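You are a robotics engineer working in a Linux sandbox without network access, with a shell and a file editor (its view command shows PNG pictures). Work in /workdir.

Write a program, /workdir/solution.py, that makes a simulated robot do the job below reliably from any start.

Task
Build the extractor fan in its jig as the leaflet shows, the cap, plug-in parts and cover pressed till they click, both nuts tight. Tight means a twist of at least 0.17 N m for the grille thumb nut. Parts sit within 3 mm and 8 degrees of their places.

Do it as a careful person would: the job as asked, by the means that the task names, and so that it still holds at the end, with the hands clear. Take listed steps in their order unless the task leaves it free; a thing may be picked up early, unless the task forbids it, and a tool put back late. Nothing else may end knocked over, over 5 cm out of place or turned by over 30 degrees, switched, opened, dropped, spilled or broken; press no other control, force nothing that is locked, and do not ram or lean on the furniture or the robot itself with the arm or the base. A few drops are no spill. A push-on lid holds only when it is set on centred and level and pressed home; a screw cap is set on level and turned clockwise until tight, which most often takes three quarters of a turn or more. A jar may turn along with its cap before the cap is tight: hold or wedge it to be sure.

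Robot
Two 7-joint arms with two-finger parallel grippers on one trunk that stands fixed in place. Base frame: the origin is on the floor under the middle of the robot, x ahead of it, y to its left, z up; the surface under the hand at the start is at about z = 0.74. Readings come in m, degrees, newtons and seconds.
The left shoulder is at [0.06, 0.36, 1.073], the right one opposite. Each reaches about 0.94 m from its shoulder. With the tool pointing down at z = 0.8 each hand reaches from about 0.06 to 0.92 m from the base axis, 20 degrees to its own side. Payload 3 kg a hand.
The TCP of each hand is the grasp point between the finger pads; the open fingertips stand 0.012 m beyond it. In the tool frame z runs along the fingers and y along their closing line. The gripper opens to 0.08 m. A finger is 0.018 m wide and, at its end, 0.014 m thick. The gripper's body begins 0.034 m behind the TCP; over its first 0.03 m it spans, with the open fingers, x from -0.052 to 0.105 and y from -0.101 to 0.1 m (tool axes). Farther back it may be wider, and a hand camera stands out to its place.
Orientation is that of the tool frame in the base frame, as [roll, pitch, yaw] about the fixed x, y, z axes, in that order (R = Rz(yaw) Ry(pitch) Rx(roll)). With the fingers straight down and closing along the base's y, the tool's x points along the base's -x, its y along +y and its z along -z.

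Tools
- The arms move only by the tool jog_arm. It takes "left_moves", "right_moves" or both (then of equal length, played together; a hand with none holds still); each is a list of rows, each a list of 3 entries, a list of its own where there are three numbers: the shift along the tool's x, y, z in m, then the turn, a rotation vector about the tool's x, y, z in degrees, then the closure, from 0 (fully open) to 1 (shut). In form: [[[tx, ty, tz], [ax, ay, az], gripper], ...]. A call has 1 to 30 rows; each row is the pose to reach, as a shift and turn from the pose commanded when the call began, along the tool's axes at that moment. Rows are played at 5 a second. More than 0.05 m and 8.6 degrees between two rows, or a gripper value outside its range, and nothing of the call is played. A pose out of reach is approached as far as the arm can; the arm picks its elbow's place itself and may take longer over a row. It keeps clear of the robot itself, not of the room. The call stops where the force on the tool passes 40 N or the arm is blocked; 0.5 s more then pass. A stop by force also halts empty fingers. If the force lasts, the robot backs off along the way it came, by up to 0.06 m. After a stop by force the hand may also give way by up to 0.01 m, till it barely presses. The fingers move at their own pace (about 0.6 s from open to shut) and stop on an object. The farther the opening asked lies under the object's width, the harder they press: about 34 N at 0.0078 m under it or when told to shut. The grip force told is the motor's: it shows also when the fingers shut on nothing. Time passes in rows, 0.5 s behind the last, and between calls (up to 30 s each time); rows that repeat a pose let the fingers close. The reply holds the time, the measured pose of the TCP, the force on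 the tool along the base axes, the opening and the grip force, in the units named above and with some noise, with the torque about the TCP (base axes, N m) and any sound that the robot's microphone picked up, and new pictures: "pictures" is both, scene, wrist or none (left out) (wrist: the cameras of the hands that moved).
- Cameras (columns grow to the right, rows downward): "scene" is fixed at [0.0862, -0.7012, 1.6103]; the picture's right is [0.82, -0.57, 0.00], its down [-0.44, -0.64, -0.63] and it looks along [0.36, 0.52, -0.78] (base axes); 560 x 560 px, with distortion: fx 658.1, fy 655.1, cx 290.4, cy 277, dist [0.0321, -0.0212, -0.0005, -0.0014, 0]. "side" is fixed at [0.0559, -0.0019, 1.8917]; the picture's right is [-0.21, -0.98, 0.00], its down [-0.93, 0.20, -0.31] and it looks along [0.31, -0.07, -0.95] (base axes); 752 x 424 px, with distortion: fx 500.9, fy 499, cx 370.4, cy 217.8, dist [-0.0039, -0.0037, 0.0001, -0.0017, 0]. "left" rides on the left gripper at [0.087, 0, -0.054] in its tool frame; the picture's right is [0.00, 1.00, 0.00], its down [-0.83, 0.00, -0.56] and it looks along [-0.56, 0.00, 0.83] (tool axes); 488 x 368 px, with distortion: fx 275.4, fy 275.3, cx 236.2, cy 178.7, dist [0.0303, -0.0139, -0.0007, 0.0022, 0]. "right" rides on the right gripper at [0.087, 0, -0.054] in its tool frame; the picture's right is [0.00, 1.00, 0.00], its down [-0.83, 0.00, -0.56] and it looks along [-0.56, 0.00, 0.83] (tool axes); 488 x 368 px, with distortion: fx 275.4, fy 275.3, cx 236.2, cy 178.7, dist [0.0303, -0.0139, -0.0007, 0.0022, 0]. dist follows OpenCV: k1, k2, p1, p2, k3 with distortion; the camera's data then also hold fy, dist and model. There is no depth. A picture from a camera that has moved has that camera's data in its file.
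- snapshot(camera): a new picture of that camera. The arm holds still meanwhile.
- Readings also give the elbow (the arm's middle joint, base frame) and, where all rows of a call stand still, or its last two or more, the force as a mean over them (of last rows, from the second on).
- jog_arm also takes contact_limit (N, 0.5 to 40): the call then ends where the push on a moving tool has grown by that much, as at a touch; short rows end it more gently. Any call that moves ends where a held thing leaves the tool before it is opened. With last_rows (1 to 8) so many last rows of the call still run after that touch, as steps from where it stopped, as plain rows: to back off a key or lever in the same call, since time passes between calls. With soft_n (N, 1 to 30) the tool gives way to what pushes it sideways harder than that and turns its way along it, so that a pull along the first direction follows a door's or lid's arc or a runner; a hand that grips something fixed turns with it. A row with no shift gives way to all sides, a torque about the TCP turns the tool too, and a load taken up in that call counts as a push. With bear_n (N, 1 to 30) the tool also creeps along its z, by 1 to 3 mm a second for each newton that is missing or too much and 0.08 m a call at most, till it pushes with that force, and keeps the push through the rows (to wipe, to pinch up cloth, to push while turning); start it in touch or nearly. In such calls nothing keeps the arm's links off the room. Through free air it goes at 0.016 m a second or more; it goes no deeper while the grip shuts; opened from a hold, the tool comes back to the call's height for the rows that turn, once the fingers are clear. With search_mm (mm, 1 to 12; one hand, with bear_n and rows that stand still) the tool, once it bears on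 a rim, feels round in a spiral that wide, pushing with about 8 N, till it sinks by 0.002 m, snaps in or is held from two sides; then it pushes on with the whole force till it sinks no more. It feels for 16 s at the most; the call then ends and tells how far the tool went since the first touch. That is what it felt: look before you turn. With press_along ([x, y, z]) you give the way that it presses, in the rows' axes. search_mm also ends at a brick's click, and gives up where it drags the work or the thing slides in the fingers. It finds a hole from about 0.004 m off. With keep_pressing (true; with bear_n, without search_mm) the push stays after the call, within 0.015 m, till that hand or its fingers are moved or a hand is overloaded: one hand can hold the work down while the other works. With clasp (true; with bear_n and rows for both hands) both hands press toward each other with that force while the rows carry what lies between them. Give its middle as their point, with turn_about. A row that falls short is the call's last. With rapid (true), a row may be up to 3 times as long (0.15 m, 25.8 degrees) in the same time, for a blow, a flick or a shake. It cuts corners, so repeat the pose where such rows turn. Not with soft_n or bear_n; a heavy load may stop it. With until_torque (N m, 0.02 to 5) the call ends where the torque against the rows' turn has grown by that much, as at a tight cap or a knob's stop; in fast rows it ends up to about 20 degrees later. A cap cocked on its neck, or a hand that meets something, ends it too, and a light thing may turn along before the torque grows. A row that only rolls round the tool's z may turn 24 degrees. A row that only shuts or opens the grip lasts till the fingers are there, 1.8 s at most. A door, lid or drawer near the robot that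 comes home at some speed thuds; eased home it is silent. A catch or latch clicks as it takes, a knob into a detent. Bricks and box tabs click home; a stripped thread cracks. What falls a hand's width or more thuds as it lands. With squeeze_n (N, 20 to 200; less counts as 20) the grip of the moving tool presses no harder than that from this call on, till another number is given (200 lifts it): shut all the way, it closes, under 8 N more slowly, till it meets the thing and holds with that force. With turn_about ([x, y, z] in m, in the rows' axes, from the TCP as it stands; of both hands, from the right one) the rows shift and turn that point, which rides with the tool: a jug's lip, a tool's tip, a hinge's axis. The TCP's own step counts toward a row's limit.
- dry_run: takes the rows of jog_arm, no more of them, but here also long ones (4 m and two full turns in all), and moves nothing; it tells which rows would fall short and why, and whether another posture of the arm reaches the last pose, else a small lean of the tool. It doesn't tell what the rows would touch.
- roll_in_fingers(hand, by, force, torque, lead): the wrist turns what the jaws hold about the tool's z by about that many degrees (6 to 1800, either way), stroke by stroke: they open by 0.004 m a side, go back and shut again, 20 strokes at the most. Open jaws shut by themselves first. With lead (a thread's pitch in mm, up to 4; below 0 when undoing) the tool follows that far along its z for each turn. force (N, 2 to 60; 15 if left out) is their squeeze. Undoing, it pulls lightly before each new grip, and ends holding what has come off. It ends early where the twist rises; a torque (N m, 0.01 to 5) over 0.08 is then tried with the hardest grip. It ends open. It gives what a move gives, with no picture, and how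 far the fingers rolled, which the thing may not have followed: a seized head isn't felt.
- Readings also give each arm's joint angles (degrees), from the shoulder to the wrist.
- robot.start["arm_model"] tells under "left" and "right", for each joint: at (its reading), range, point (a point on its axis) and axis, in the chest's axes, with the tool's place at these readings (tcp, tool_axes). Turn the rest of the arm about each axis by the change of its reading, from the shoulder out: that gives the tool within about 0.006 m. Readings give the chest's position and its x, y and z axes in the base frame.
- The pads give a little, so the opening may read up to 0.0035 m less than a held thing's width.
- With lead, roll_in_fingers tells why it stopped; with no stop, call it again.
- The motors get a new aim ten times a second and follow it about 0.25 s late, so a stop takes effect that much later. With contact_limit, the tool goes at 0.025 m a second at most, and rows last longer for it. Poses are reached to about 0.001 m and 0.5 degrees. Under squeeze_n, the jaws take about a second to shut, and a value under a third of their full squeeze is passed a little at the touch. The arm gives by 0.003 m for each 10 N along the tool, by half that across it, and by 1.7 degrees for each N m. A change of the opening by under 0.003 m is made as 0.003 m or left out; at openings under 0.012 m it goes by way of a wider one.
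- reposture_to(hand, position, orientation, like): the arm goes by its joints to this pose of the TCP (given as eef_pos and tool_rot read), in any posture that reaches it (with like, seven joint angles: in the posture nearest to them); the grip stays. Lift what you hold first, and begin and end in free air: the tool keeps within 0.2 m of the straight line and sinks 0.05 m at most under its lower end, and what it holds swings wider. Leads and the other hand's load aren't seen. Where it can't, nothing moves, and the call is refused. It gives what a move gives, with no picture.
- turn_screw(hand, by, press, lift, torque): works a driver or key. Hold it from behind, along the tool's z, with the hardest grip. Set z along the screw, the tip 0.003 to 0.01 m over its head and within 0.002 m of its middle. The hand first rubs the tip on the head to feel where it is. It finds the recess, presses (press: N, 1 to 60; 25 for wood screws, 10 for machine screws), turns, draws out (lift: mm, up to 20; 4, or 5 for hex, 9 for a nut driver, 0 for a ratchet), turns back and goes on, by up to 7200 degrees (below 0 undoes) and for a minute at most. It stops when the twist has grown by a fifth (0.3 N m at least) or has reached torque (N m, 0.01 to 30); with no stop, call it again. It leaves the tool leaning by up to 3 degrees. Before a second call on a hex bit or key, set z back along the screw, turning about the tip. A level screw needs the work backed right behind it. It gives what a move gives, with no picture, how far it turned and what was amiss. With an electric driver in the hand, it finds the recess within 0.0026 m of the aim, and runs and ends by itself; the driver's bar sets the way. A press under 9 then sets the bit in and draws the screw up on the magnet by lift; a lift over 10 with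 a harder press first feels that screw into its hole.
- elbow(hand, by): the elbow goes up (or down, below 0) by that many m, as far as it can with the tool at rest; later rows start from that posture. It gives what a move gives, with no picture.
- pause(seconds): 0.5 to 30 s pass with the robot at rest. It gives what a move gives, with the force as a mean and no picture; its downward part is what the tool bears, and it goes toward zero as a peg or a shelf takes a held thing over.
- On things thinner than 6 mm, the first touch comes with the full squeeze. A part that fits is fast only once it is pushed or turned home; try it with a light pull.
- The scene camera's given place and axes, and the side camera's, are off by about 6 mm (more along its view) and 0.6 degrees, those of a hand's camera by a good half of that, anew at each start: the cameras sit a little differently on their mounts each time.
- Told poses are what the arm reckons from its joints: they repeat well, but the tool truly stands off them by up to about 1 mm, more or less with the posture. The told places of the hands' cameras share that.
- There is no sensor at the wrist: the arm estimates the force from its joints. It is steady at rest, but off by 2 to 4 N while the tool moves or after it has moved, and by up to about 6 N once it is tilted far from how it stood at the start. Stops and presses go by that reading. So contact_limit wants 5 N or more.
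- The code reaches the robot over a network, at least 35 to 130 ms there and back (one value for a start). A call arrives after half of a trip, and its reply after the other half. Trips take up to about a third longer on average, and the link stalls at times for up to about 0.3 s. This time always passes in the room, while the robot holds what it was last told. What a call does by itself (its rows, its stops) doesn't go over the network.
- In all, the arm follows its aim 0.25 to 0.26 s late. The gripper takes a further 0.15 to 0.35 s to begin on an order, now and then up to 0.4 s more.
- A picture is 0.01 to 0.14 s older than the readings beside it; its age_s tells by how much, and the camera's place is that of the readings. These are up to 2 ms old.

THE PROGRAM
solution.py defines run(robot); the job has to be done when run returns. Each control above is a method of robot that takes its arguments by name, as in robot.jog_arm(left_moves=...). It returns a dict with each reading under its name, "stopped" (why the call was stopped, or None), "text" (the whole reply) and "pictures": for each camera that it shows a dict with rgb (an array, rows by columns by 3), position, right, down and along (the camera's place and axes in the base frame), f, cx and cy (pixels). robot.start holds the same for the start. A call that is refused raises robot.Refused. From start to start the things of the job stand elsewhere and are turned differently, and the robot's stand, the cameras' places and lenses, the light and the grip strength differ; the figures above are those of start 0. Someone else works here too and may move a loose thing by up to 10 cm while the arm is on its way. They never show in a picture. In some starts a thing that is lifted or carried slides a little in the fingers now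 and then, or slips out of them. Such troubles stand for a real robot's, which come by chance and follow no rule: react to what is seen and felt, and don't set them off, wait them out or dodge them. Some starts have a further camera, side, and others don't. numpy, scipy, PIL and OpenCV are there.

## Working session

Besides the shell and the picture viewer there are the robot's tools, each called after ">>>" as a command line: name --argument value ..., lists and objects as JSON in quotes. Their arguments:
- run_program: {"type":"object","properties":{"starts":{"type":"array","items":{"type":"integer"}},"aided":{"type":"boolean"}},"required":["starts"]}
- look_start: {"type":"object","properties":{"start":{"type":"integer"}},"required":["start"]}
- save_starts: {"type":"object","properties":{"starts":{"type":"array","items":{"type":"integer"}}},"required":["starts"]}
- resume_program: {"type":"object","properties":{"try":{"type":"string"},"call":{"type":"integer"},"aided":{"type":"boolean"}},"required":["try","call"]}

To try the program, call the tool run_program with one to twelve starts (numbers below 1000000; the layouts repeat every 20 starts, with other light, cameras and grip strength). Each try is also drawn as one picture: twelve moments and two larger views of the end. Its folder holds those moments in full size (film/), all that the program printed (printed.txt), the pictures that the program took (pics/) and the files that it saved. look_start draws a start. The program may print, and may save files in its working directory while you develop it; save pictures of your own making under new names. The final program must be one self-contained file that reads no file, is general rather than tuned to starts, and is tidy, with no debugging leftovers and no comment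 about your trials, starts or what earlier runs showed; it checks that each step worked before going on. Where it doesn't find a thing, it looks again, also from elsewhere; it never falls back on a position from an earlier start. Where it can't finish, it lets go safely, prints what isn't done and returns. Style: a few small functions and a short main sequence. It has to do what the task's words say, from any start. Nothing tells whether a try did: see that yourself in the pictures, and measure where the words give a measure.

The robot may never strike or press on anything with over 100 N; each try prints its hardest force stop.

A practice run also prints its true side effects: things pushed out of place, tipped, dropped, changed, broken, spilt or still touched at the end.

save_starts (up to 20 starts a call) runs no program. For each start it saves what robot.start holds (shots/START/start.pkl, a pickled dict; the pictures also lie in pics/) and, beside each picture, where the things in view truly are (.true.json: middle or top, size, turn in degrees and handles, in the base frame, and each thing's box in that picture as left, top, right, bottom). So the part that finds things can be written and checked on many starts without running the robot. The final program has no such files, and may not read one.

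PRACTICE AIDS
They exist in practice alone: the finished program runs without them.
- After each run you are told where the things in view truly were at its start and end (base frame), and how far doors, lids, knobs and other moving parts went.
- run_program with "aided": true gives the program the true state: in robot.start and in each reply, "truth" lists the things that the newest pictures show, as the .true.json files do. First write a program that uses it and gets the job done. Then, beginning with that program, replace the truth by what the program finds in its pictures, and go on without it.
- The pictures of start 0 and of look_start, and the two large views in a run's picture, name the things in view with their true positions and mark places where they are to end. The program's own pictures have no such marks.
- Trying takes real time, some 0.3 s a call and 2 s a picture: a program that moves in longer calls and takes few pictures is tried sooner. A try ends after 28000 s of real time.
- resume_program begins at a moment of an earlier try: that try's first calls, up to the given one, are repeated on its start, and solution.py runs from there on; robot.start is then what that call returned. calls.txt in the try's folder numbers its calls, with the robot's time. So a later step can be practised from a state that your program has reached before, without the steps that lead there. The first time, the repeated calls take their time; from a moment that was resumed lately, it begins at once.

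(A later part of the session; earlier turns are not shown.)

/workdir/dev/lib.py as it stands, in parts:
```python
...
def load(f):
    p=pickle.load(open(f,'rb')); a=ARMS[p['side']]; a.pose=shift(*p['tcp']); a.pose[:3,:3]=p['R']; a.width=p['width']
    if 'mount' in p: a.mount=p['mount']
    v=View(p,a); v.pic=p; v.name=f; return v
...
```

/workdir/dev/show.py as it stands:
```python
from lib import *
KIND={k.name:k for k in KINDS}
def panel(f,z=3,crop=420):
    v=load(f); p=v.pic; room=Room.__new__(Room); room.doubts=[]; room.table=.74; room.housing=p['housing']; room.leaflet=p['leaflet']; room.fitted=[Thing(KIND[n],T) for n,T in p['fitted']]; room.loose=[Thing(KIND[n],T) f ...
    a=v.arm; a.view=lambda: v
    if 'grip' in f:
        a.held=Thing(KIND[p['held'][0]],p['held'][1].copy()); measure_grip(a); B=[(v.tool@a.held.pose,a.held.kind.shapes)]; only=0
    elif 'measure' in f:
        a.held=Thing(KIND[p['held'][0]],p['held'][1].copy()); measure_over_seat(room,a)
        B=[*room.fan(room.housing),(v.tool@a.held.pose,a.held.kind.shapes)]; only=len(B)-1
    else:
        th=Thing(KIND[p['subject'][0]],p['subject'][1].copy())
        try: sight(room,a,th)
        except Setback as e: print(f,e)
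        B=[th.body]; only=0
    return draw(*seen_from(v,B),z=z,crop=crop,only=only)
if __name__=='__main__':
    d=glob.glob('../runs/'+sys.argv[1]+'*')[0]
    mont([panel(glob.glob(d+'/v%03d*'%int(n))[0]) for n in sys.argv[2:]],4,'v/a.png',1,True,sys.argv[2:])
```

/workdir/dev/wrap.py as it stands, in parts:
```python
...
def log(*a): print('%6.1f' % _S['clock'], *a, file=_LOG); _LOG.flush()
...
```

```bash
cd /workdir; grep -h -o "heard[^|]*" runs/02[4-7]*/log.txt | sed -E 's/[0-9.]+/N/g' | sort | uniq -c; for s in 024_start31:755:790 024_start41:259:290 027_start122:790:860; do IFS=: read d a b <<< "$s"; echo $d; awk -v a=$a -v b=$b '$1>a && $1<b' runs/$d/log.txt | grep -E "heard|HAND" | sed -E 's/q \[[^]]*\]//; s/miss \[[^]]*\]//' | cut -c1-250; done; cat dev/gauge.py; cat runs/027_start122/printed.txt | head -30
```

```text
     92 heard: snap
      3 heard: snap 
     19 heard: thud
      2 heard: thud 
      1 heard: thud, thud
024_start31
 756.6 HAND v096 timer module housing [-0.54  0.35  0.14 -0.33] held [-0.02 -0.06  0.24  0.01 -2.9   0.19] hits 0.88 0.94 err [1.1 0.4 0.4] yaw -90.0 tilt 0
024_start41
 260.6 HAND v036 damp sensor housing [ 0.41  2.01 -0.63  0.42] held [ 0.12  0.02  0.15 -0.    2.13 -0.14] hits 0.99 0.75 err [-2.6  0.   0.9] yaw -179.0 tilt 0
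027_start122
 800.5 HAND v111 damp sensor housing [ 0.01  0.18 -0.22 -0.19] held [-0.04  0.06 -0.8  -0.02  1.32  0.4 ] hits 1.0 0.61 err [ 2.9 -0.   0.8] yaw -89.0 tilt 7
import sys,glob,re,collections
from lib import *
exp={k.name:(0.813+k.seats[0][2,3]+k.size[2]+.012)*1e3 for k in KINDS}
G=collections.defaultdict(list)
for a in sys.argv[1:]:
  for f in sorted(glob.glob('../runs/%s*/log.txt'%a)):
    z=None; h=813
    for l in open(f):
        if ' CAL ' in l: h=float(l.replace("]"," ").split()[-1])
        if re.search(r'(bear|shove)<press_home',l) and 'ease_off' not in l: z=float(re.search(r'\[(.*?)\]',l).group(1).split()[2])
        m=re.search(r'HOME (.*) clicked (\w+)',l)
        if m and z: G[m.group(1)].append('%.1f%s'%(z-exp[m.group(1)]-(h-813),'' if m.group(2)=='True' or not [k for k in KINDS if k.name==m.group(1)][0].clicks else '!'))
for k,v in G.items(): print(k,' '.join(v))
Trying again: dropped on purpose.
Trying again: the motor is not where it was.
Trying again: dropped on purpose.
Trying again: no hand gets at the shaft cap.
FAILED shaft cap the shaft cap stands far too high
Trying again: dropped on purpose.
Trying again: dropped on purpose.
Trying again: no hand gets at the spacer.
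Trying again: dropped on purpose.
Trying again: there is no room to put the thumb nut down.
Trying again: there is no room to put the thumb nut down.
Trying again: there is no room to put the thumb nut down.
Trying again: there is no room to put the thumb nut down.
Trying again: there is no room to put the thumb nut down.
Trying again: there is no room to put the thumb nut down.
FAILED thumb nut there is no room to put the thumb nut down
Traceback (most recent call last):
  File "solution.py", line 1452, in run
    free_hands(room)
    ~~~~~~~~~~^^^^^^
  File "solution.py", line 1283, in free_hands
    set_down(room, arm, arm.pitch)
    ~~~~~~~~^^^^^^^^^^^^^^^^^^^^^^
  File "solution.py", line 1102, in set_down
    raise Setback(f"there is no room to put the {held.kind.name} down")
<run_path>.Setback: there is no room to put the thumb nut down
```

```bash
cd /workdir/dev; python gauge.py 024 025 026 027 | grep -vE "^(motor|spacer|grille|thumb)"; cd ..; grep -E "^ ?(760|761|763|765|768|770|772|773|774|775)\." runs/024_start31/log.txt | sed -E 's/q \[[^]]*\]//' | cut -c1-200; ls runs/024_start31 | grep -v pkl;  grep -E "^ ?(76[0-9]|78[0-9])\." runs/024_start31/calls.txt | head -3; tail -c 600 runs/024_start31/calls.txt
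```

```text
impeller -0.5 -0.2 -0.2 1.2 0.1 1.4 1.0 -0.6 0.1 -0.3 0.1 -0.7 -0.3 -0.6 -0.2 -0.4 -1.6 -0.0 1.5 -0.1 0.3 0.6
shaft cap -0.6 0.1 0.5 1.2 0.1 1.1 -0.3 0.7 0.4 -0.2 0.4 -0.4 -0.2 0.5 -0.2 -15.9! -5.1! 1.9 -0.2 0.3 0.7
damp sensor -1.0 -0.2 0.3 1.4! -0.5 -0.2 -0.1 0.2 -0.3 0.3 -0.9 -0.5 -0.7 -0.8 0.2 -1.8! 0.5 -0.7 -0.2 0.3 0.2
timer module 1.4! -0.6 -0.2 -0.1 0.2 1.3 -1.2 -0.3 -0.5 0.1 -0.3 -0.4 -0.3 0.3 -2.0 0.4 -0.1 0.1 -0.6 -0.1
terminal block -0.5 -0.4 -0.1 0.0 -0.6 -0.7 -0.1 -0.4 0.1 -0.1 -0.3 -0.3 0.6 -2.6 0.2 -0.2 -0.5 0.3 0.4
capacitor -0.8 -0.5 -0.3 -0.2 1.5 -1.0 -0.0 -0.6 -0.2 -0.4 -0.2 -0.8 0.3 -2.3 -0.0 -0.3 -0.3
wiring cover -0.8 -0.6 0.8 -0.3 -0.7 0.1 -0.0 -0.6 -0.0 -0.7 -0.5 -0.4 -0.4 -1.9 0.1 -0.6 -0.3 -0.4 -0.1
 761.2    . r stay<bear<set_in             [450.3 -67.9 843.7] [179.8, -2.8, -179.9] w23.2 F [-2.5, -8.2, 31.7] miss [ 2.   0.7 -1.9]  
 763.5    . r stay<bear<set_in             [450.4 -67.8 843.7] [179.8, -2.8, -179.8] w23.2 F [-0.5, -5.4, 30.9] miss [ 2.1  0.8 -1.9]  
 765.7    . r stay<ease_off<shove          [449.  -69.1 844. ] [179.8, -3.0, -179.6] w23.2 F [-0.3, -0.7, -0.1] miss [ 0.7 -0.5 -1.6]  
 768.5    . r shove<set_in                 [454.1 -68.7 836.3] [179.7, -3.0, -179.6] w23.7 F [6.4, -9.1, 33.5] miss [ 5.8 -0.1 12.3]  
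 770.7    . r stay<ease_off<set_in         [451.6 -68.9 837.9] [179.8, -2.8, -179.7] w23.7 F [3.9, -0.4, 1.2] miss [ 3.3 -0.3 13.9]  
 772.8    . r stay<set_fingers<let_go      [451.4 -68.7 838. ] [179.8, -2.8, -179.6] w28.6 F [-0.6, 0.2, -1.2] miss [ 3.1 -0.1  0.1]  
 773.8    . r go<press_home<press_home     [449.  -68.6 861. ] [179.7, -2.8, -179.6] w28.6 F [-1.3, 0.3, -2.0] miss [ 0.7 -0.  -1.1]  
 775.4    . r stay<set_fingers<press_home  [449.3 -68.6 861.1] [179.8, -2.8, -179.7] w0.0 F [-1.4, 0.5, -2.2] miss [ 0.9 -0.  -0.7]  
calls.txt
film
film.png
log.txt
pics
printed.txt
solution.py
m
1131 1883.4 s jog_arm
1132 1884.2 s jog_arm
1133 1885.4 s jog_arm
1134 1887.0 s jog_arm
1135 1889.2 s jog_arm
1136 1891.3 s jog_arm
1137 1893.5 s jog_arm
1138 1894.8 s jog_arm
1139 1895.5 s jog_arm
1140 1896.9 s jog_arm
1141 1898.3 s jog_arm
1142 1900.5 s jog_arm
1143 1902.7 s jog_arm
1144 1904.9 s jog_arm
1145 1914.7 s jog_arm
1146 1916.9 s jog_arm
1147 1919.1 s jog_arm
1148 1953.2 s roll_in_fingers
1149 2016.0 s roll_in_fingers
1150 2075.6 s roll_in_fingers
1151 2135.4 s roll_in_fingers
1152 2207.7 s roll_in_fingers
1153 2269.7 s roll_in_fingers
1154 2270.5 s jog_arm
1155 2274.8 s jog_arm
```

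```bash
cd /workdir/dev; for r in 024_start31 024_start41 027_start122; do echo $r; python gauge.py $r | tr '\n' ';'; echo; cat ../runs/$r/printed.txt | head -5; done; cat > t.py <<'E'
from show import *
for r,n in (('024_start31',(96,97,100,104)),('024_start41',(36,37,38,40)),('027_start122',(110,111,112,140))):
    for f in sorted(glob.glob('../runs/%s/v*'%r)):
        k=int(f.split('/v')[-1][:3])
        if k>=n[0] and ('seat' in f or 'look' in f):
            p=pickle.load(open(f,'rb'))
            T=[(t['name'],t['centre'],t['yaw'],t['tilt']) for t in p['truth'] or [] if t['name'] in ('timer module','damp sensor','fan housing') and t['centre'][2]>.77]
            if len(T)>1: print(r,k,T)
            if k>n[0]+25: break
E
python t.py | cut -c1-250 | awk 'NR%2==1' | head -24
```

```text
024_start31
motor -0.5;impeller -0.5;shaft cap -0.6;damp sensor -1.0;timer module 1.4!;terminal block -0.5;capacitor -0.8;wiring cover -0.8;spacer -0.6 -0.6;grille -0.6;thumb nut -0.9;
Trying again: the damp sensor is not where it was.
Trying again: the damp sensor is not where it was.
Trying again: the damp sensor is not where it was.
Trying again: the damp sensor is not where it was.
Trying again: the fingers missed the terminal block.
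024_start41
motor -0.3;impeller 1.2;shaft cap 1.2;damp sensor 1.4!;timer module -0.1;terminal block -0.1;capacitor -0.3;wiring cover 0.8;spacer -0.3 0.7;grille 0.7;thumb nut -0.5 -0.4;
Trying again: the thumb nut is not where it was.
027_start122
motor -1.7;impeller -1.6;shaft cap -15.9!;damp sensor -1.8!;timer module -2.0;terminal block -2.6;capacitor -2.3;wiring cover -1.9;spacer -1.7 -1.8;grille -2.2;thumb nut -2.4;
Trying again: dropped on purpose.
Trying again: the motor is not where it was.
Trying again: dropped on purpose.
Trying again: no hand gets at the shaft cap.
FAILED shaft cap the shaft cap stands far too high
024_start31 96 [('timer module', [0.45, -0.07, 0.844], -90.0, 0), ('damp sensor', [0.478, -0.069, 0.825], 90.0, 0), ('fan housing', [0.495, 0.0, 0.807], -90.0, 0)]
024_start31 103 [('timer module', [0.451, -0.068, 0.825], -91.0, 56), ('damp sensor', [0.478, -0.069, 0.825], 90.0, 0)]
024_start31 105 [('timer module', [0.451, -0.068, 0.825], -91.0, 56), ('damp sensor', [0.478, -0.069, 0.825], 90.0, 0)]
024_start31 107 [('timer module', [0.451, -0.068, 0.825], -91.0, 56), ('damp sensor', [0.478, -0.069, 0.825], 90.0, 0), ('fan housing', [0.495, 0.0, 0.807], -91.0, 0)]
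024_start31 109 [('timer module', [0.451, -0.068, 0.825], -91.0, 56), ('damp sensor', [0.478, -0.069, 0.825], 90.0, 0)]
024_start31 111 [('timer module', [0.451, -0.068, 0.825], -91.0, 56), ('damp sensor', [0.478, -0.069, 0.825], 90.0, 0), ('fan housing', [0.495, 0.0, 0.807], -91.0, 0)]
024_start31 114 [('timer module', [0.451, -0.068, 0.825], -91.0, 56), ('damp sensor', [0.478, -0.069, 0.825], 90.0, 0)]
024_start31 116 [('timer module', [0.451, -0.068, 0.825], -91.0, 56), ('damp sensor', [0.478, -0.069, 0.825], 90.0, 0)]
024_start31 118 [('timer module', [0.451, -0.068, 0.825], -91.0, 56), ('damp sensor', [0.478, -0.069, 0.825], 90.0, 0), ('fan housing', [0.495, 0.0, 0.807], -91.0, 0)]
024_start31 120 [('timer module', [0.451, -0.068, 0.825], -91.0, 56), ('damp sensor', [0.478, -0.069, 0.825], 90.0, 0)]
024_start31 122 [('timer module', [0.451, -0.068, 0.825], -91.0, 56), ('damp sensor', [0.478, -0.069, 0.825], 90.0, 0), ('fan housing', [0.495, 0.0, 0.807], -91.0, 0)]
024_start41 41 [('timer module', [0.549, -0.119, 0.844], -90.0, 0), ('damp sensor', [0.578, -0.118, 0.825], -180.0, 56), ('fan housing', [0.595, -0.05, 0.807], -90.0, 0)]
024_start41 49 [('timer module', [0.55, -0.119, 0.825], -89.0, 0), ('damp sensor', [0.577, -0.119, 0.825], -180.0, 56), ('fan housing', [0.595, -0.05, 0.807], -90.0, 0)]
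024_start41 57 [('timer module', [0.55, -0.119, 0.825], -90.0, 0), ('damp sensor', [0.577, -0.119, 0.825], 180.0, 56), ('fan housing', [0.595, -0.051, 0.807], -90.0, 0)]
024_start41 63 [('timer module', [0.55, -0.119, 0.825], -90.0, 0), ('damp sensor', [0.577, -0.119, 0.825], 180.0, 56), ('fan housing', [0.595, -0.05, 0.807], -90.0, 0)]
027_start122 111 [('damp sensor', [0.475, -0.02, 0.845], -89.0, 7), ('fan housing', [0.495, 0.05, 0.807], -90.0, 0)]
027_start122 120 [('damp sensor', [0.48, -0.019, 0.825], -90.0, 56), ('fan housing', [0.494, 0.05, 0.807], -90.0, 0)]
027_start122 125 [('damp sensor', [0.48, -0.019, 0.825], -90.0, 56), ('fan housing', [0.494, 0.05, 0.807], -90.0, 0)]
027_start122 127 [('damp sensor', [0.48, -0.019, 0.825], -90.0, 56), ('fan housing', [0.494, 0.05, 0.807], -90.0, 0)]
027_start122 130 [('damp sensor', [0.48, -0.019, 0.825], -90.0, 56), ('fan housing', [0.494, 0.05, 0.807], -90.0, 0)]
```

```bash
cd /workdir/dev; cat > d27.py <<'E'
import sys,glob,re
names=sys.argv[1].split(',')
for a in sys.argv[2:]:
  for f in sorted(glob.glob('../runs/%s*/log.txt'%a)):
    cur=None
    for l in open(f):
        m=re.search(r'HAND (v\d+) (.*) housing \[(.*?)\] held \[(.*?)\] hits (\S+) (\S+) ?(err \[(.*?)\] yaw (\S+) tilt (\S+))?',l)
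        if m:
            if cur: print(cur)
            cur=None
            if any(n in m.group(2) for n in names):
                h=m.group(4).split()
                cur='%s %s %-7s hit %s dz %s p %s e[%s] t%s:'%(f[8:11]+f[17:-8],m.group(1),m.group(2)[:7],m.group(6),h[2],h[4],' '.join((m.group(8) or '').split()),m.group(10)); x0=None
        elif cur and re.search(r'set_in',l):
            w=l.split()[3].split('<'); p=[float(v) for v in re.search(r'\[(.*?)\]',l).group(1).split()]
            F=re.search(r'F \[(.*?)\]',l).group(1).split(',')
            if w[0] in('go','follow') and x0 is None: x0=p; cur+=' yaw%.0f'%float(re.findall(r'\[(.*?)\]',l)[1].split(',')[2])
            elif x0 and 'ease_off' not in w: cur+=' %s(%.1f,%.1f,%.1f)%s'%({'stay':w[1][:4]}.get(w[0],w[0][:4]),p[0]-x0[0],p[1]-x0[1],p[2]-x0[2]+11.5,'*'*('snap' in l))
        elif cur and ('HOME' in l or 'SETBACK' in l): print(cur); cur=None
E
python d27.py sensor,timer,terminal 024 025 026 027
```

```text
02431 v091 damp se hit 0.89 dz -0.3 p 0.42 e[2.5 -0.2 0.1] t0: yaw-180 feel(0.9,-0.2,6.8) bear(1.3,0.0,-0.7)* bear(1.4,0.1,-0.7)
02431 v096 timer m hit 0.94 dz 0.24 p -2.9 e[1.1 0.4 0.4] t0: yaw-180 feel(-0.5,0.5,6.5) bear(1.4,0.7,4.6) bear(1.5,0.8,4.6) shov(5.2,-0.1,-2.8)
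02431 v131 termina hit 0.97 dz 0.06 p -0.01 e[1. -0.2 1.2] t0: yaw180 feel(0.6,0.1,5.0) bear(1.0,0.6,-0.8)* bear(1.3,0.7,-0.8)
02432 v043 damp se hit 0.89 dz 0.16 p 0.7 e[2.5 0.5 0.1] t0: yaw180 feel(0.6,0.5,3.5) bear(1.2,0.2,-1.5)* bear(1.3,0.3,-1.5)
02432 v090 timer m hit 0.75 dz -0.34 p -0.04 e[0.1 -0.4 1.9] t0: yaw180 feel(0.6,-0.7,7.8) bear(0.8,-0.7,0.0)* bear(1.0,-0.7,-0.1)
02432 v101 termina hit 0.91 dz 0.08 p 0.64 e[2. 0.5 0.3] t0: yaw180 feel(1.6,-0.5,4.5) bear(1.8,-0.6,-0.5)* bear(2.0,-0.6,-0.7)
02433 v195 damp se hit 0.94 dz 0.01 p 0.39 e[0.9 0.6 -0.1] t0: yaw179 feel(0.1,-0.6,4.1) bear(0.9,0.0,-0.9)* bear(1.1,0.1,-0.9)
02433 v228 timer m hit 0.9 dz 0.49 p 1.17 e[0.6 0.3 -0.2] t0: yaw180 feel(-0.3,-0.3,5.0) bear(1.2,0.0,0.4)* bear(1.3,0.0,0.4)
02441 v036 damp se hit 0.75 dz 0.15 p 2.13 e[-2.6 0. 0.9] t0: yaw-179 feel(0.6,0.2,8.7) bear(1.5,1.0,8.4) shov(1.0,0.8,-3.8)
02441 v041 timer m hit 0.67 dz -0.25 p 1.16 e[0.5 -0.1 0.3] t0: yaw-180 feel(-0.5,-0.2,5.0) bear(0.6,-0.2,-0.1)* bear(0.7,-0.2,-0.2)
02441 v046 termina hit 0.76 dz -0.13 p 0.27 e[1.1 0.2 0.6] t0: yaw180 feel(0.3,0.4,5.7) bear(1.1,0.4,-0.2)* bear(1.2,0.4,-0.2)
026110 v066 damp se hit 0.67 dz -3.95 p 0.46 e[0.3 -0.6 4.5] t0: yaw180 feel(0.1,0.1,8.7) bear(1.1,-0.8,3.2)* bear(1.1,-0.9,3.2)
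026110 v073 timer m hit 0.91 dz -0.6 p 0.32 e[1.3 -0.4 0.8] t0: yaw180 feel(0.5,0.4,4.6) bear(1.2,0.9,-1.1)* bear(1.5,1.1,-1.2)
026110 v079 termina hit 0.92 dz 0.59 p 0.64 e[2.1 0.3 -0.1] t0: yaw-180 feel(1.1,0.1,5.9) bear(1.4,0.1,-1.4)* bear(1.5,0.2,-1.4)
026112 v056 damp se hit 0.88 dz 0.19 p 0.73 e[0.8 0.6 -0.2] t0: yaw-179 feel(1.0,0.3,5.2) bear(1.8,0.6,-0.7)* bear(2.0,0.7,-0.7)
026112 v064 timer m hit 0.77 dz -1.32 p -0.98 e[-0.1 0.2 1.] t0: yaw180 feel(0.0,0.0,6.3) bear(0.0,0.0,0.9)* bear(0.1,0.0,0.8)
026112 v075 termina hit 0.71 dz -0.93 p -0.35 e[-0. -0. 0.2] t0: yaw180 feel(0.0,0.0,5.9) bear(1.1,0.9,0.3)* bear(1.1,1.0,0.3)
026113 v045 damp se hit 0.93 dz 0.44 p 0.3 e[1.4 -0.2 -0.4] t0: yaw-180 feel(0.1,-0.1,3.9) bear(0.0,0.0,-1.6)* bear(0.2,0.1,-1.6)
026113 v067 timer m hit 0.68 dz -0.19 p -1.46 e[-1.1 0.9 -0.2] t0: yaw-179 feel(-0.3,0.2,5.2) bear(0.0,-0.7,0.0)* bear(0.1,-1.1,0.0)
026113 v075 termina hit 0.59 dz -0.42 p -0.72 e[0.2 0.3 -0.1] t0: yaw-179 feel(0.1,-0.4,6.4) bear(0.1,-0.7,0.5)* bear(0.1,-0.8,0.5)
026114 v040 damp se hit 0.85 dz 1.09 p 0.74 e[1.2 0.5 -1.2] t0: yaw-180 feel(1.0,-1.0,4.4) bear(1.0,-1.2,-0.6)* bear(1.3,-1.4,-0.7)
026114 v050 timer m hit 0.92 dz -1.12 p -0.97 e[-1.1 0.1 0.6] t0: yaw180 feel(0.4,-0.6,5.8) bear(1.1,-1.3,1.4)* bear(1.2,-1.4,1.4)
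026114 v055 termina hit 0.86 dz -0.17 p 0.26 e[-2.7 -0. -0.1] t0: yaw0 feel(-0.5,0.2,5.7) bear(-0.6,0.0,-0.2)* bear(-0.6,-0.1,-0.2)
026115 v040 damp se hit 0.89 dz 0.01 p 0.41 e[1. 0.3 0.5] t0: yaw-180 feel(1.0,0.4,4.7) bear(1.3,0.6,-0.6)* bear(1.5,0.7,-0.6)
026115 v050 timer m hit 1.0 dz -0.42 p 0.67 e[0.7 -0.1 0.7] t0: yaw178 feel(0.9,-0.2,4.3) bear(1.1,0.0,-0.7)* bear(1.3,0.1,-0.7)
026115 v057 termina hit 0.92 dz 0.05 p 0.65 e[1.2 -0.2 -0.6] t0: yaw179 feel(1.5,0.1,4.9) bear(2.0,0.2,-0.8)* bear(2.2,0.4,-0.8)
026116 v043 damp se hit 0.87 dz -0.3 p 0.55 e[1. 0. 0.2] t0: yaw-180 feel(0.4,0.0,4.3) bear(1.1,0.2,-1.2)* bear(1.3,0.3,-1.2)
026116 v049 timer m hit 0.73 dz -0.18 p 1.28 e[1.1 0.1 -0.3] t0: yaw180 feel(0.9,-0.1,5.5) bear(1.7,0.1,0.0)* bear(1.8,0.1,0.0)
026116 v059 termina hit 0.86 dz 0.73 p 0.92 e[1.7 -0.8 -1.1] t0: yaw179 feel(1.0,-0.6,5.5) bear(1.7,-0.8,-2.4)* bear(1.9,-0.7,-2.4)
026117 v051 damp se hit 0.89 dz 0.01 p 0.58 e[1.3 -0.2 0.5] t0: yaw180 feel(-0.3,0.8,4.9) bear(0.9,1.3,-1.0)* bear(1.0,1.4,-1.0)
026118 v053 damp se hit 0.91 dz 0.7 p 0.51 e[1.8 0.3 -0.6] t0: yaw-179 feel(0.6,0.1,4.7) bear(1.1,0.6,-1.0)* bear(1.2,0.6,-1.0)
026118 v058 timer m hit 0.9 dz -0.08 p 0.42 e[0.7 0. -0.2] t0: yaw-180 feel(1.6,0.2,5.6) bear(1.7,0.7,0.2)* bear(1.7,0.9,0.2)
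026118 v067 termina hit 0.87 dz -0.19 p 0.6 e[-1.2 0.5 0.3] t0: yaw0 feel(-0.4,0.4,4.9) bear(-0.3,0.6,-0.7)* bear(-0.3,0.6,-0.8)
026119 v038 damp se hit 0.81 dz 0.76 p 0.41 e[0.5 -0.3 -1.4] t1: yaw180 feel(0.6,1.1,4.0) bear(1.1,0.9,-1.8)* bear(1.3,0.9,-1.8)
026119 v056 timer m hit 0.89 dz 0.01 p 0.78 e[1.3 0.7 -0.1] t0: yaw-179 feel(0.5,-0.7,5.2) bear(1.9,0.0,-0.4)* bear(2.0,0.0,-0.4)
026119 v072 termina hit 0.58 dz -0.19 p -0.02 e[1.6 0.7 1.] t0: yaw-180 feel(-0.1,0.3,4.7) bear(1.1,0.4,-1.0)* bear(1.4,0.5,-1.4)
027120 v084 damp se hit 0.68 dz -1.11 p -0.95 e[-1.1 0. 1.] t0: yaw-177 feel(-0.4,0.2,5.4) bear(-0.3,0.0,0.0)* bear(-0.3,0.0,0.0)
027120 v106 timer m hit 0.91 dz 0.08 p 0.84 e[1.8 0.4 0.3] t0: yaw-179 feel(0.0,0.7,4.6) bear(0.5,1.0,-1.2)* bear(0.7,1.1,-1.2)
027120 v127 termina hit 0.92 dz 0.37 p 0.37 e[1.5 0.1 0.1] t0: yaw180 feel(1.9,0.1,4.5) bear(2.2,0.0,-0.5)* bear(2.4,0.1,-0.6)
027121 v119 damp se hit 0.87 dz 0.08 p 0.39 e[1.4 0.7 -0.7] t0: yaw180 feel(0.8,0.7,4.7) bear(1.3,0.8,-0.5)* bear(1.5,0.8,-0.6)
027121 v124 timer m hit 0.88 dz 0.28 p 0.58 e[1.6 0.6 -0.5] t0: yaw-180 feel(1.3,0.4,4.3) bear(1.9,0.3,-0.2)* bear(2.2,0.3,-0.2)
027121 v129 termina hit 0.9 dz 0.23 p 0.19 e[1. 0.8 -0.1] t0: yaw179 feel(1.8,-0.2,5.2) bear(1.8,-0.1,0.1)* bear(2.1,0.0,0.0)
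027122 v110 damp se hit 0.79 dz 0.06 p 0.32 e[2.5 -0.4 1.5] t0: yaw-180 feel(0.8,0.6,6.4) bear(2.5,1.3,5.5) bear(2.9,1.4,5.3) shov(2.2,1.3,4.6) foll(1.2,0.2,17.8)
027122 v111 damp se hit 0.61 dz -0.8 p 1.32 e[2.9 -0. 0.8] t7: yaw-180 feel(0.1,0.0,6.2) bear(1.7,0.5,5.5) bear(3.1,0.5,4.2) bear(3.6,0.6,3.8) set_(2.1,-0.7,3.6) shov(5.1,-0.6,0.8)
027122 v140 timer m hit 0.67 dz 0.05 p -0.85 e[0. -0.1 1.1] t0: yaw180 feel(0.5,0.1,5.1) bear(0.9,-0.4,0.0)* bear(1.0,-0.6,0.0)
027122 v150 termina hit 0.89 dz -0.19 p 1.21 e[1.5 0.5 0.6] t0: yaw-180 feel(1.4,0.7,5.7) bear(2.1,1.0,-1.2)* bear(2.3,1.1,-1.3)
027123 v133 damp se hit 0.88 dz 0.24 p 0.17 e[0.7 0.3 -0.5] t0: yaw-180 feel(0.7,-0.3,7.3) bear(0.8,-0.3,-0.3)* bear(1.0,-0.2,-0.4)
027123 v156 timer m hit 0.9 dz -0.24 p 0.66 e[0. 0.4 -0.4] t0: yaw180 feel(0.8,-0.7,4.7) bear(1.2,-0.4,-0.9)* bear(1.5,-0.4,-1.0)
027123 v183 termina hit 0.89 dz 0.59 p 0.82 e[0.3 0.1 -1.1] t0: yaw179 feel(0.6,-0.3,5.7) bear(1.9,0.2,0.1)* bear(2.2,0.3,0.1)
027124 v087 damp se hit 0.89 dz -0.38 p 0.87 e[0.5 -0.5 0.1] t0: yaw-180 feel(0.7,0.3,5.1) bear(1.8,1.0,-0.7)* bear(1.9,1.0,-0.7)
027124 v111 timer m hit 0.93 dz -0.85 p 0.07 e[0. -0.1 0.3] t0: yaw-180 feel(0.4,0.0,5.3) bear(1.5,0.6,-0.1)* bear(1.8,0.6,-0.1)
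027124 v117 termina hit 0.89 dz 0.74 p 0.95 e[1.2 -0.1 -1.1] t0: yaw180 feel(0.7,-0.4,4.4) bear(2.1,0.3,-1.5)* bear(2.6,0.4,-1.8)
027125 v119 damp se hit 0.89 dz 0.08 p 0.22 e[1.8 -0.7 -0.2] t0: yaw180 feel(0.0,-0.8,5.2) bear(0.5,-0.7,-0.4)* bear(0.6,-0.6,-0.5)
027125 v144 timer m hit 0.75 dz -1.45 p -1.14 e[-0.3 0.5 1.2] t0: yaw179 feel(-0.5,-0.1,5.9) bear(-0.1,-0.4,1.4)* bear(0.0,-0.5,1.4)
027125 v158 termina hit 0.87 dz 0.65 p 1.13 e[2.1 -0.6 -1.1] t0: yaw-180 feel(1.4,0.5,3.9) bear(1.9,1.2,-1.0)* bear(2.1,1.4,-1.1)
027126 v073 damp se hit 0.75 dz -1.25 p -0.65 e[1. 0.2 1.7] t0: yaw-179 feel(-0.2,-0.3,7.3) bear(-0.2,-0.6,1.8)* bear(-0.1,-0.8,1.7)
027126 v079 timer m hit 0.92 dz -0.61 p 0.47 e[0.5 -0.2 -0.1] t0: yaw180 feel(0.4,0.0,4.8) bear(1.2,0.3,-0.4)* bear(1.3,0.4,-0.4)
027126 v104 termina hit 0.9 dz 0.04 p -0.3 e[1.2 0.4 -0.] t0: yaw179 feel(-0.4,0.5,6.5) bear(-0.3,0.3,0.7)* bear(-0.3,0.2,0.7)
027127 v098 damp se hit 1.0 dz -0.22 p 0.44 e[2.2 -0.3 -0.6] t0: yaw-180 feel(0.1,0.0,4.8) bear(0.5,0.5,-0.5)* bear(0.6,0.5,-0.5)
027127 v104 timer m hit 0.91 dz 0.24 p -2.58 e[1.7 -0.4 -0.3] t0: yaw179 feel(0.8,-0.3,4.5) bear(0.9,0.0,-0.8)* bear(1.0,0.0,-0.8)
027127 v109 termina hit 0.89 dz 0.33 p 0.22 e[2.1 0.2 0.2] t0: yaw179 feel(1.4,-0.1,4.6) bear(1.8,0.1,-0.9)* bear(2.0,0.3,-0.9)
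```

```bash
cd /workdir/dev; python d27.py cap,impeller,cover 026 027 | sed 's/ yaw/ y/; s/hit //' | cut -c4-170 | awk '{k=$3; a[k]=a[k] "\n" $0} END{for(k in a) print a[k]}'
```

```text
110 v082 capacit 0.83 dz -0.37 p -0.05 e[1. 0. 0.8] t0: y-180 feel(0.2,0.3,-3.8) bear(1.3,0.5,-4.8) bear(1.4,0.6,-4.8)
112 v078 capacit 0.86 dz -0.21 p 0.17 e[1.1 0.1 0.5] t0: y-180 feel(0.1,-0.8,-2.8) bear(1.4,-1.1,-6.1) bear(1.5,-1.1,-6.2)
113 v078 capacit 0.62 dz -1.31 p 0.44 e[-2.9 -0. 1.8] t0: y-180 feel(-0.1,0.1,9.4) bear(1.6,-1.6,9.2) go(-0.7,-0.5,18.8)
113 v079 capacit 0.59 dz -1.16 p 0.21 e[-2.7 0.4 1.6] t1: y-180 feel(0.7,-0.6,9.6) bear(1.9,-2.1,9.4) set_(-2.4,0.1,-0.8)
114 v058 capacit 0.91 dz 2.39 p -0.39 e[0.6 0.5 0.4] t0: y-180 feel(0.0,-0.5,-2.6) bear(0.4,-0.3,-4.2) bear(1.0,-0.3,-4.8) bear(1.1,-0.3,-4.9)
115 v062 capacit 0.8 dz -0.09 p 0.23 e[1. 0.2 0.5] t0: y-180 feel(0.7,0.0,-3.7) bear(1.2,0.4,-4.5) bear(1.4,0.5,-4.5)
116 v062 capacit 0.82 dz -0.02 p 0.21 e[1. 0.3 -0.3] t0: y179 feel(1.2,-0.8,-2.7) bear(1.9,-0.3,-3.4) bear(2.1,-0.3,-3.5)
118 v070 capacit 0.91 dz -0.13 p 0.1 e[0.3 -0.4 0.4] t0: y-180 feel(0.7,0.5,-2.6) bear(0.9,0.0,-2.9)
119 v075 capacit 0.82 dz -0.19 p -0.12 e[0.5 0.8 0.5] t0: y180 feel(0.8,-0.3,-3.3) bear(1.9,-0.1,-4.2) bear(2.8,0.1,-7.9) bear(2.9,0.0,-7.9)
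120 v150 capacit 0.85 dz 0.24 p -0.27 e[0.7 0.1 -0.2] t0: y180 feel(1.2,-0.5,-2.5) bear(1.7,-1.0,-3.4) bear(1.8,-1.0,-3.5)
121 v147 capacit 0.96 dz 0.18 p -0.18 e[0.8 0.8 -0.3] t0: y-180 feel(0.6,0.1,-2.0) bear(1.0,0.4,-2.2)
122 v155 capacit 0.66 dz -0.48 p -0.47 e[-1.2 0.6 0.9] t0: y180 feel(0.1,-0.2,-1.6) bear(0.0,-0.8,-2.2) bear(0.3,-1.0,-2.9) bear(0.3,-1.1,-2.9)
123 v186 capacit 0.78 dz 0.01 p 0.43 e[1.3 0.3 -0.2] t1: y180 feel(0.4,-0.1,-2.9) bear(0.9,0.8,-4.0) bear(1.1,0.8,-4.0)
124 v140 capacit 0.82 dz -0.06 p 0.26 e[0.4 0.1 -0.1] t0: y-180 feel(0.4,0.0,-2.9) bear(1.2,0.0,-3.7) bear(1.5,-0.1,-3.7)
126 v186 capacit 0.78 dz 0.27 p -0.19 e[1.2 -0.1 -0.3] t0: y-180 feel(0.6,0.6,-3.4) bear(2.0,1.2,-3.8)

110 v061 shaft c 0.65 dz 0.2 p 0.14 e[0.3 -0.3 0.4] t0: y180 feel(0.6,1.0,-1.6) bear(1.8,2.0,-2.7)* bear(1.8,1.8,-2.8)
111 v033 shaft c 0.72 dz 0. p 0.1 e[-0.1 -0.4 -0.2] t0: y-180 feel(0.0,0.1,-1.9) bear(0.7,-0.1,-3.2)* bear(0.8,-0.1,-3.2)
112 v048 shaft c 0.52 dz -0.12 p 0.01 e[-1.2 -0.2 -0.9] t0: y180 feel(-0.1,0.1,-1.4) bear(1.4,1.0,-3.5)* bear(1.4,0.9,-3.5)
113 v035 shaft c 0.66 dz 0.08 p 0. e[-0.5 -0.5 0.] t0: y180 feel(0.3,-0.5,-1.3) bear(1.7,0.4,-5.2)* bear(1.7,0.4,-5.3)
114 v033 shaft c 0.69 dz 0.41 p 0.04 e[0.1 0. -0.6] t0: y180 feel(-0.2,0.9,-1.7) bear(1.4,1.3,-5.2)* bear(1.3,1.2,-5.4)
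115 v033 shaft c 0.8 dz 0.29 p 0.14 e[0. 0.1 0.3] t0: y-180 feel(0.5,0.1,-2.0) bear(2.0,0.8,-5.7)* bear(1.9,0.8,-5.7)
116 v035 shaft c 0.71 dz -0.28 p -0.16 e[0. -0.2 0.7] t0: y-180 feel(0.5,0.1,-0.7) bear(2.5,0.3,-4.7)* bear(2.5,0.2,-4.7)
117 v046 shaft c 0.63 dz -0.2 p 0.01 e[0.6 -0.4 -0.3] t0: y-180 feel(-0.2,0.7,-1.3) bear(1.0,1.7,-2.6)* bear(1.0,1.6,-2.7)
118 v047 shaft c 0.48 dz -0.1 p 0. e[-2. -0.8 0.1] t0: y-180 feel(-0.3,0.0,6.7) bear(0.9,-0.5,-4.2)* bear(0.8,-0.6,-4.2)
119 v033 shaft c 0.61 dz -0.22 p -0.03 e[-0.5 1. 0.2] t0: y180 feel(0.0,-0.7,-2.4)* bear(2.0,-0.1,-5.0) bear(2.1,0.0,-5.0)
120 v076 shaft c 0.67 dz 0.25 p 0.04 e[0.6 0.1 0.3] t0: y180 feel(0.6,-0.2,-1.5) bear(1.8,0.3,-2.7)* bear(1.9,0.4,-2.7)
122 v090 shaft c 0.42 dz -0.01 p 0.01 e[-225.8 53.9 104.8] t90: y-180 feel(0.2,0.3,4.1) bear(1.5,1.4,4.2) shov(1.5,1.6,-8.3)
123 v065 shaft c 0.5 dz -2.24 p 0.01 e[7.8 -1.2 -1.1] t90: y180 feel(0.0,0.2,7.5) bear(-0.1,-1.1,-3.2) bear(0.3,-1.8,-3.3)
124 v048 shaft c 0.61 dz 0.3 p 0.03 e[1.3 0.3 -0.4] t0: y-180 feel(-0.3,-0.1,4.3) bear(1.1,0.3,-4.5)* bear(1.2,0.3,-4.5)
125 v091 shaft c 0.71 dz -0.82 p -0.03 e[3.2 0.3 1.3] t180: y180 feel(0.1,-0.1,7.1) bear(1.8,-0.9,7.0) shov(3.0,-1.5,6.2) foll(-0.6,0.5,18.5)
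125 v092 shaft c 0.66 dz -1.39 p -0.03 e[3.6 -0.3 1.2] t178: y180 feel(-0.2,-0.9,8.0) bear(1.8,-1.7,7.5) set_(0.0,2.4,8.0) shov(2.9,1.9,7.8) foll(-0.9,0.7,18.7)
125 v093 shaft c 0.59 dz 0.31 p -0.02 e[3.5 -0.1 0.2] t178: y180 feel(0.0,0.3,7.5) bear(1.6,-1.6,7.1) set_(0.3,-0.5,7.5) shov(0.9,-1.8,7.3) foll(-0.7,0.6,18.3)
125 v113 shaft c 0.56 dz -0.12 p 0.07 e[-0.6 0.2 0.7] t0: y-180 feel(-0.3,-0.9,-0.5) bear(0.5,-1.0,-2.0)* bear(0.2,-1.2,-2.1)
126 v063 shaft c 0.55 dz 0.07 p 0. e[-0.7 0.2 0.5] t0: y180 feel(0.0,0.4,-1.5) bear(1.2,0.7,-5.5)* bear(1.3,0.7,-5.5)
127 v078 shaft c 0.73 dz 0.32 p -0.01 e[0.8 -0.1 -0.2] t0: y-180 feel(0.1,0.6,-1.0) bear(0.9,1.6,-2.4)* bear(0.9,1.7,-2.4)

110 v058 impelle 0.95 dz -0.12 p -1.48 e[1.6 -0.9 -0.] t0: y-180 feel(0.5,-0.5,1.4) bear(1.3,0.7,-27.2) bear(1.8,0.8,-31.4) bear(1.8,0.8,-31.4)
111 v030 impelle 0.93 dz -0.64 p -0.61 e[-0.6 1.1 0.5] t0: y-180 feel(-0.2,0.0,3.4) bear(-0.4,0.5,-26.9) bear(0.3,1.0,-28.8) bear(0.4,1.1,-30.2) bear(0.6,1.1,-30.6)
112 v043 impelle 0.96 dz 0.78 p -1.39 e[-0.1 -1.1 -0.7] t0: y180 feel(0.3,0.0,1.5) bear(1.3,-0.3,-19.6) bear(0.7,-0.7,-31.2) bear(0.6,-0.7,-31.2)
113 v032 impelle 0.96 dz -1.26 p -0.3 e[-2.8 0.4 1.1] t0: y-179 feel(0.4,-0.1,8.5) bear(1.9,-1.6,-0.9) bear(1.8,-1.5,-1.7) bear(2.2,-1.8,-2.7) bear(1.7,-1.7,-3.4) bear
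114 v030 impelle 0.99 dz 0.02 p -1.1 e[-1.2 -0.1 0.2] t0: y-180 feel(0.2,-0.6,0.2) bear(0.3,-1.0,-24.9) bear(1.0,-1.4,-28.5) bear(1.1,-1.4,-28.7)
115 v030 impelle 1.0 dz -0.25 p -0.71 e[0.1 0.1 0.4] t0: y180 feel(0.0,-0.6,2.1) bear(2.8,-1.4,-2.1) bear(2.8,-1.4,-2.3)
116 v032 impelle 0.94 dz -0.4 p -1.17 e[-0. -0.5 0.8] t0: y-180 feel(0.1,-0.9,1.0) bear(1.7,-0.9,-21.0) bear(1.5,-1.5,-29.4) bear(1.7,-1.5,-29.9)
117 v030 impelle 1.0 dz -0.41 p -0.87 e[-0.1 -0.9 1.2] t0: y-179 feel(0.2,0.0,3.5) bear(0.4,0.8,-22.6) bear(1.7,0.8,-31.8) bear(1.9,0.9,-31.9)
118 v044 impelle 1.0 dz -0.22 p -1. e[-1.1 -1.3 1.] t0: y180 feel(-0.1,-0.1,-0.7) bear(0.6,-0.4,-28.4) bear(1.4,-0.7,-31.4) bear(1.4,-0.7,-31.4)
119 v030 impelle 0.6 dz 0.19 p -0.4 e[-1.4 -0.6 0.4] t0: y180 feel(0.6,0.2,3.8) bear(0.9,-0.1,-22.8) bear(1.5,-0.1,-29.9) bear(1.6,0.0,-30.0)
120 v045 impelle 0.98 dz -0.42 p -1.46 e[-0.5 -0.8 0.8] t0: y179 feel(0.8,0.6,1.8) bear(1.0,0.9,-22.0) bear(1.7,1.3,-30.2) bear(1.7,1.4,-30.4)
121 v045 impelle 0.89 dz -0.02 p -0.85 e[-0.9 -0.6 -0.3] t0: y180 feel(-0.2,-0.1,3.1) bear(1.6,-0.2,-4.3) bear(2.0,-0.6,-6.1) bear(2.1,-0.6,-6.4)
122 v058 impelle 0.64 dz -0.38 p 0.89 e[2.3 0.2 0.9] t0: y180 feel(0.3,-0.5,4.4) bear(2.1,1.5,3.8) bear(2.1,1.5,3.6) foll(-0.2,-0.8,18.0)
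122 v059 impelle 0.72 dz -0.62 p -0.57 e[2.8 0.2 1.4] t2: y-180 feel(0.4,0.3,5.3) bear(1.0,1.6,5.3) set_(4.5,-0.5,-29.0)
123 v047 impelle 0.88 dz 0.02 p -0.98 e[-1.2 -0.7 0.2] t0: y-180 feel(-0.1,-0.2,0.9) bear(0.0,0.1,-27.7) bear(0.9,-0.4,-32.1) bear(0.9,-0.4,-32.1)
124 v030 impelle 0.88 dz 0.46 p -1.43 e[0.8 -0.4 0.5] t0: y-180 feel(-0.1,-0.3,4.7) bear(2.2,-0.7,-14.5) bear(1.4,-0.5,-31.3) bear(1.7,-0.5,-31.4)
125 v045 impelle 0.96 dz 0.16 p -1.1 e[-1.1 0.1 0.4] t0: y-180 feel(0.7,-0.1,1.4) bear(1.2,-0.4,-20.7) bear(0.9,-0.4,-27.1) bear(0.8,-0.6,-27.2)
126 v045 impelle 0.9 dz -0.22 p -0.74 e[-0.5 -0.4 1.] t0: y180 feel(-0.3,-0.2,-1.5) bear(1.1,-0.9,-25.0) bear(1.0,-0.8,-28.1) bear(1.1,-0.9,-28.2)
127 v060 impelle 0.91 dz 0.49 p -1.62 e[1.5 -1. -0.8] t0: y-180 feel(0.1,-0.1,1.1) bear(2.4,1.2,-9.9) bear(2.0,1.0,-15.3) bear(1.8,1.0,-22.8) bear(1.3,1.2,-31.7) bear(

110 v085 wiring  0.9 dz 0.57 p -2.29 e[-0.1 -0.5 2.1] t0: y180 feel(0.6,-0.1,-17.1) bear(0.5,-0.1,-21.3)* bear(0.5,0.0,-21.3)
112 v081 wiring  0.78 dz 0.04 p -0.28 e[0.1 -0. -0.1] t0: y180 feel(0.1,0.0,-18.9) bear(0.6,0.2,-20.6)* bear(0.8,0.2,-20.9)
113 v082 wiring  0.8 dz -0.49 p -0.4 e[-0.7 -0.1 0.4] t0: y-180 feel(-0.1,0.5,-18.7) bear(-0.1,0.1,-20.1)* bear(-0.1,0.1,-20.1)
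114 v075 wiring  0.88 dz -2.03 p -2.28 e[0.2 -0.2 1.8] t0: y-180 feel(0.4,0.0,-17.5) bear(0.3,0.1,-19.5)* bear(0.3,0.1,-19.5)
115 v065 wiring  0.79 dz -0.12 p 0.72 e[-0.5 -0.1 -0.1] t0: y180 feel(0.1,0.2,-19.2) bear(0.4,0.4,-20.9)* bear(0.5,0.4,-20.9)
116 v065 wiring  0.88 dz -2.06 p -1.94 e[-0. 0.2 1.6] t0: y179 feel(0.6,-0.6,-16.1) bear(0.0,-0.7,-17.7)* bear(0.2,-0.6,-17.7)
118 v087 wiring  0.9 dz -1.69 p -1.82 e[-0.9 0.6 1.5] t0: y-180 feel(0.1,0.2,-17.5) bear(-0.1,0.4,-19.2)* bear(0.0,0.4,-19.2)
119 v078 wiring  0.91 dz -1.92 p -1.89 e[-0.5 1.1 2.4] t0: y180 feel(0.1,0.1,-17.2) bear(-0.2,-0.4,-19.0)* bear(0.0,-0.4,-19.1)
120 v168 wiring  0.78 dz -0.5 p -0.27 e[-0.4 -0.2 0.4] t0: y179 feel(-0.1,0.4,-19.0) bear(0.2,0.7,-20.3)* bear(0.3,0.8,-20.3)
121 v168 wiring  0.73 dz 0.25 p 0.54 e[-0.2 -0.5 -0.9] t0: y180 feel(0.3,0.2,-19.6) bear(0.5,-0.1,-20.9)* bear(0.6,-0.2,-20.9)
122 v158 wiring  0.77 dz -0.93 p -0.28 e[-1.6 -0.3 4.1] t0: y-180 feel(0.5,-0.3,-17.4) bear(0.2,-0.4,-18.7)* bear(0.2,-0.3,-18.7)
123 v204 wiring  0.77 dz 0.55 p 0.75 e[-0.7 0.1 -1.5] t0: y-180 feel(0.4,-0.5,-20.1) bear(0.9,-0.5,-21.6)* bear(1.0,-0.5,-21.6)
124 v158 wiring  0.79 dz 0.5 p 0.8 e[-0.1 -0.1 -0.2] t0: y-180 feel(0.6,0.6,-19.3) bear(1.5,0.3,-21.5)* bear(1.7,0.2,-21.6)
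125 v241 wiring  0.81 dz 0.64 p 0.71 e[-0.3 -0.2 -0.4] t0: y180 feel(0.3,0.3,-20.9) bear(0.9,0.1,-22.4)* bear(1.0,0.0,-22.4)
126 v204 wiring  0.8 dz -0.95 p -0.34 e[-0.3 -0.8 0.9] t0: y180 feel(0.7,0.8,-18.7) bear(0.4,0.6,-20.2)* bear(0.4,0.7,-20.2)
127 v176 wiring  0.76 dz -0.49 p -0.6 e[0.2 0.1 0.9] t0: y179 feel(0.6,0.3,-19.2) bear(0.2,0.1,-20.7)* bear(0.4,0.1,-20.7)
```

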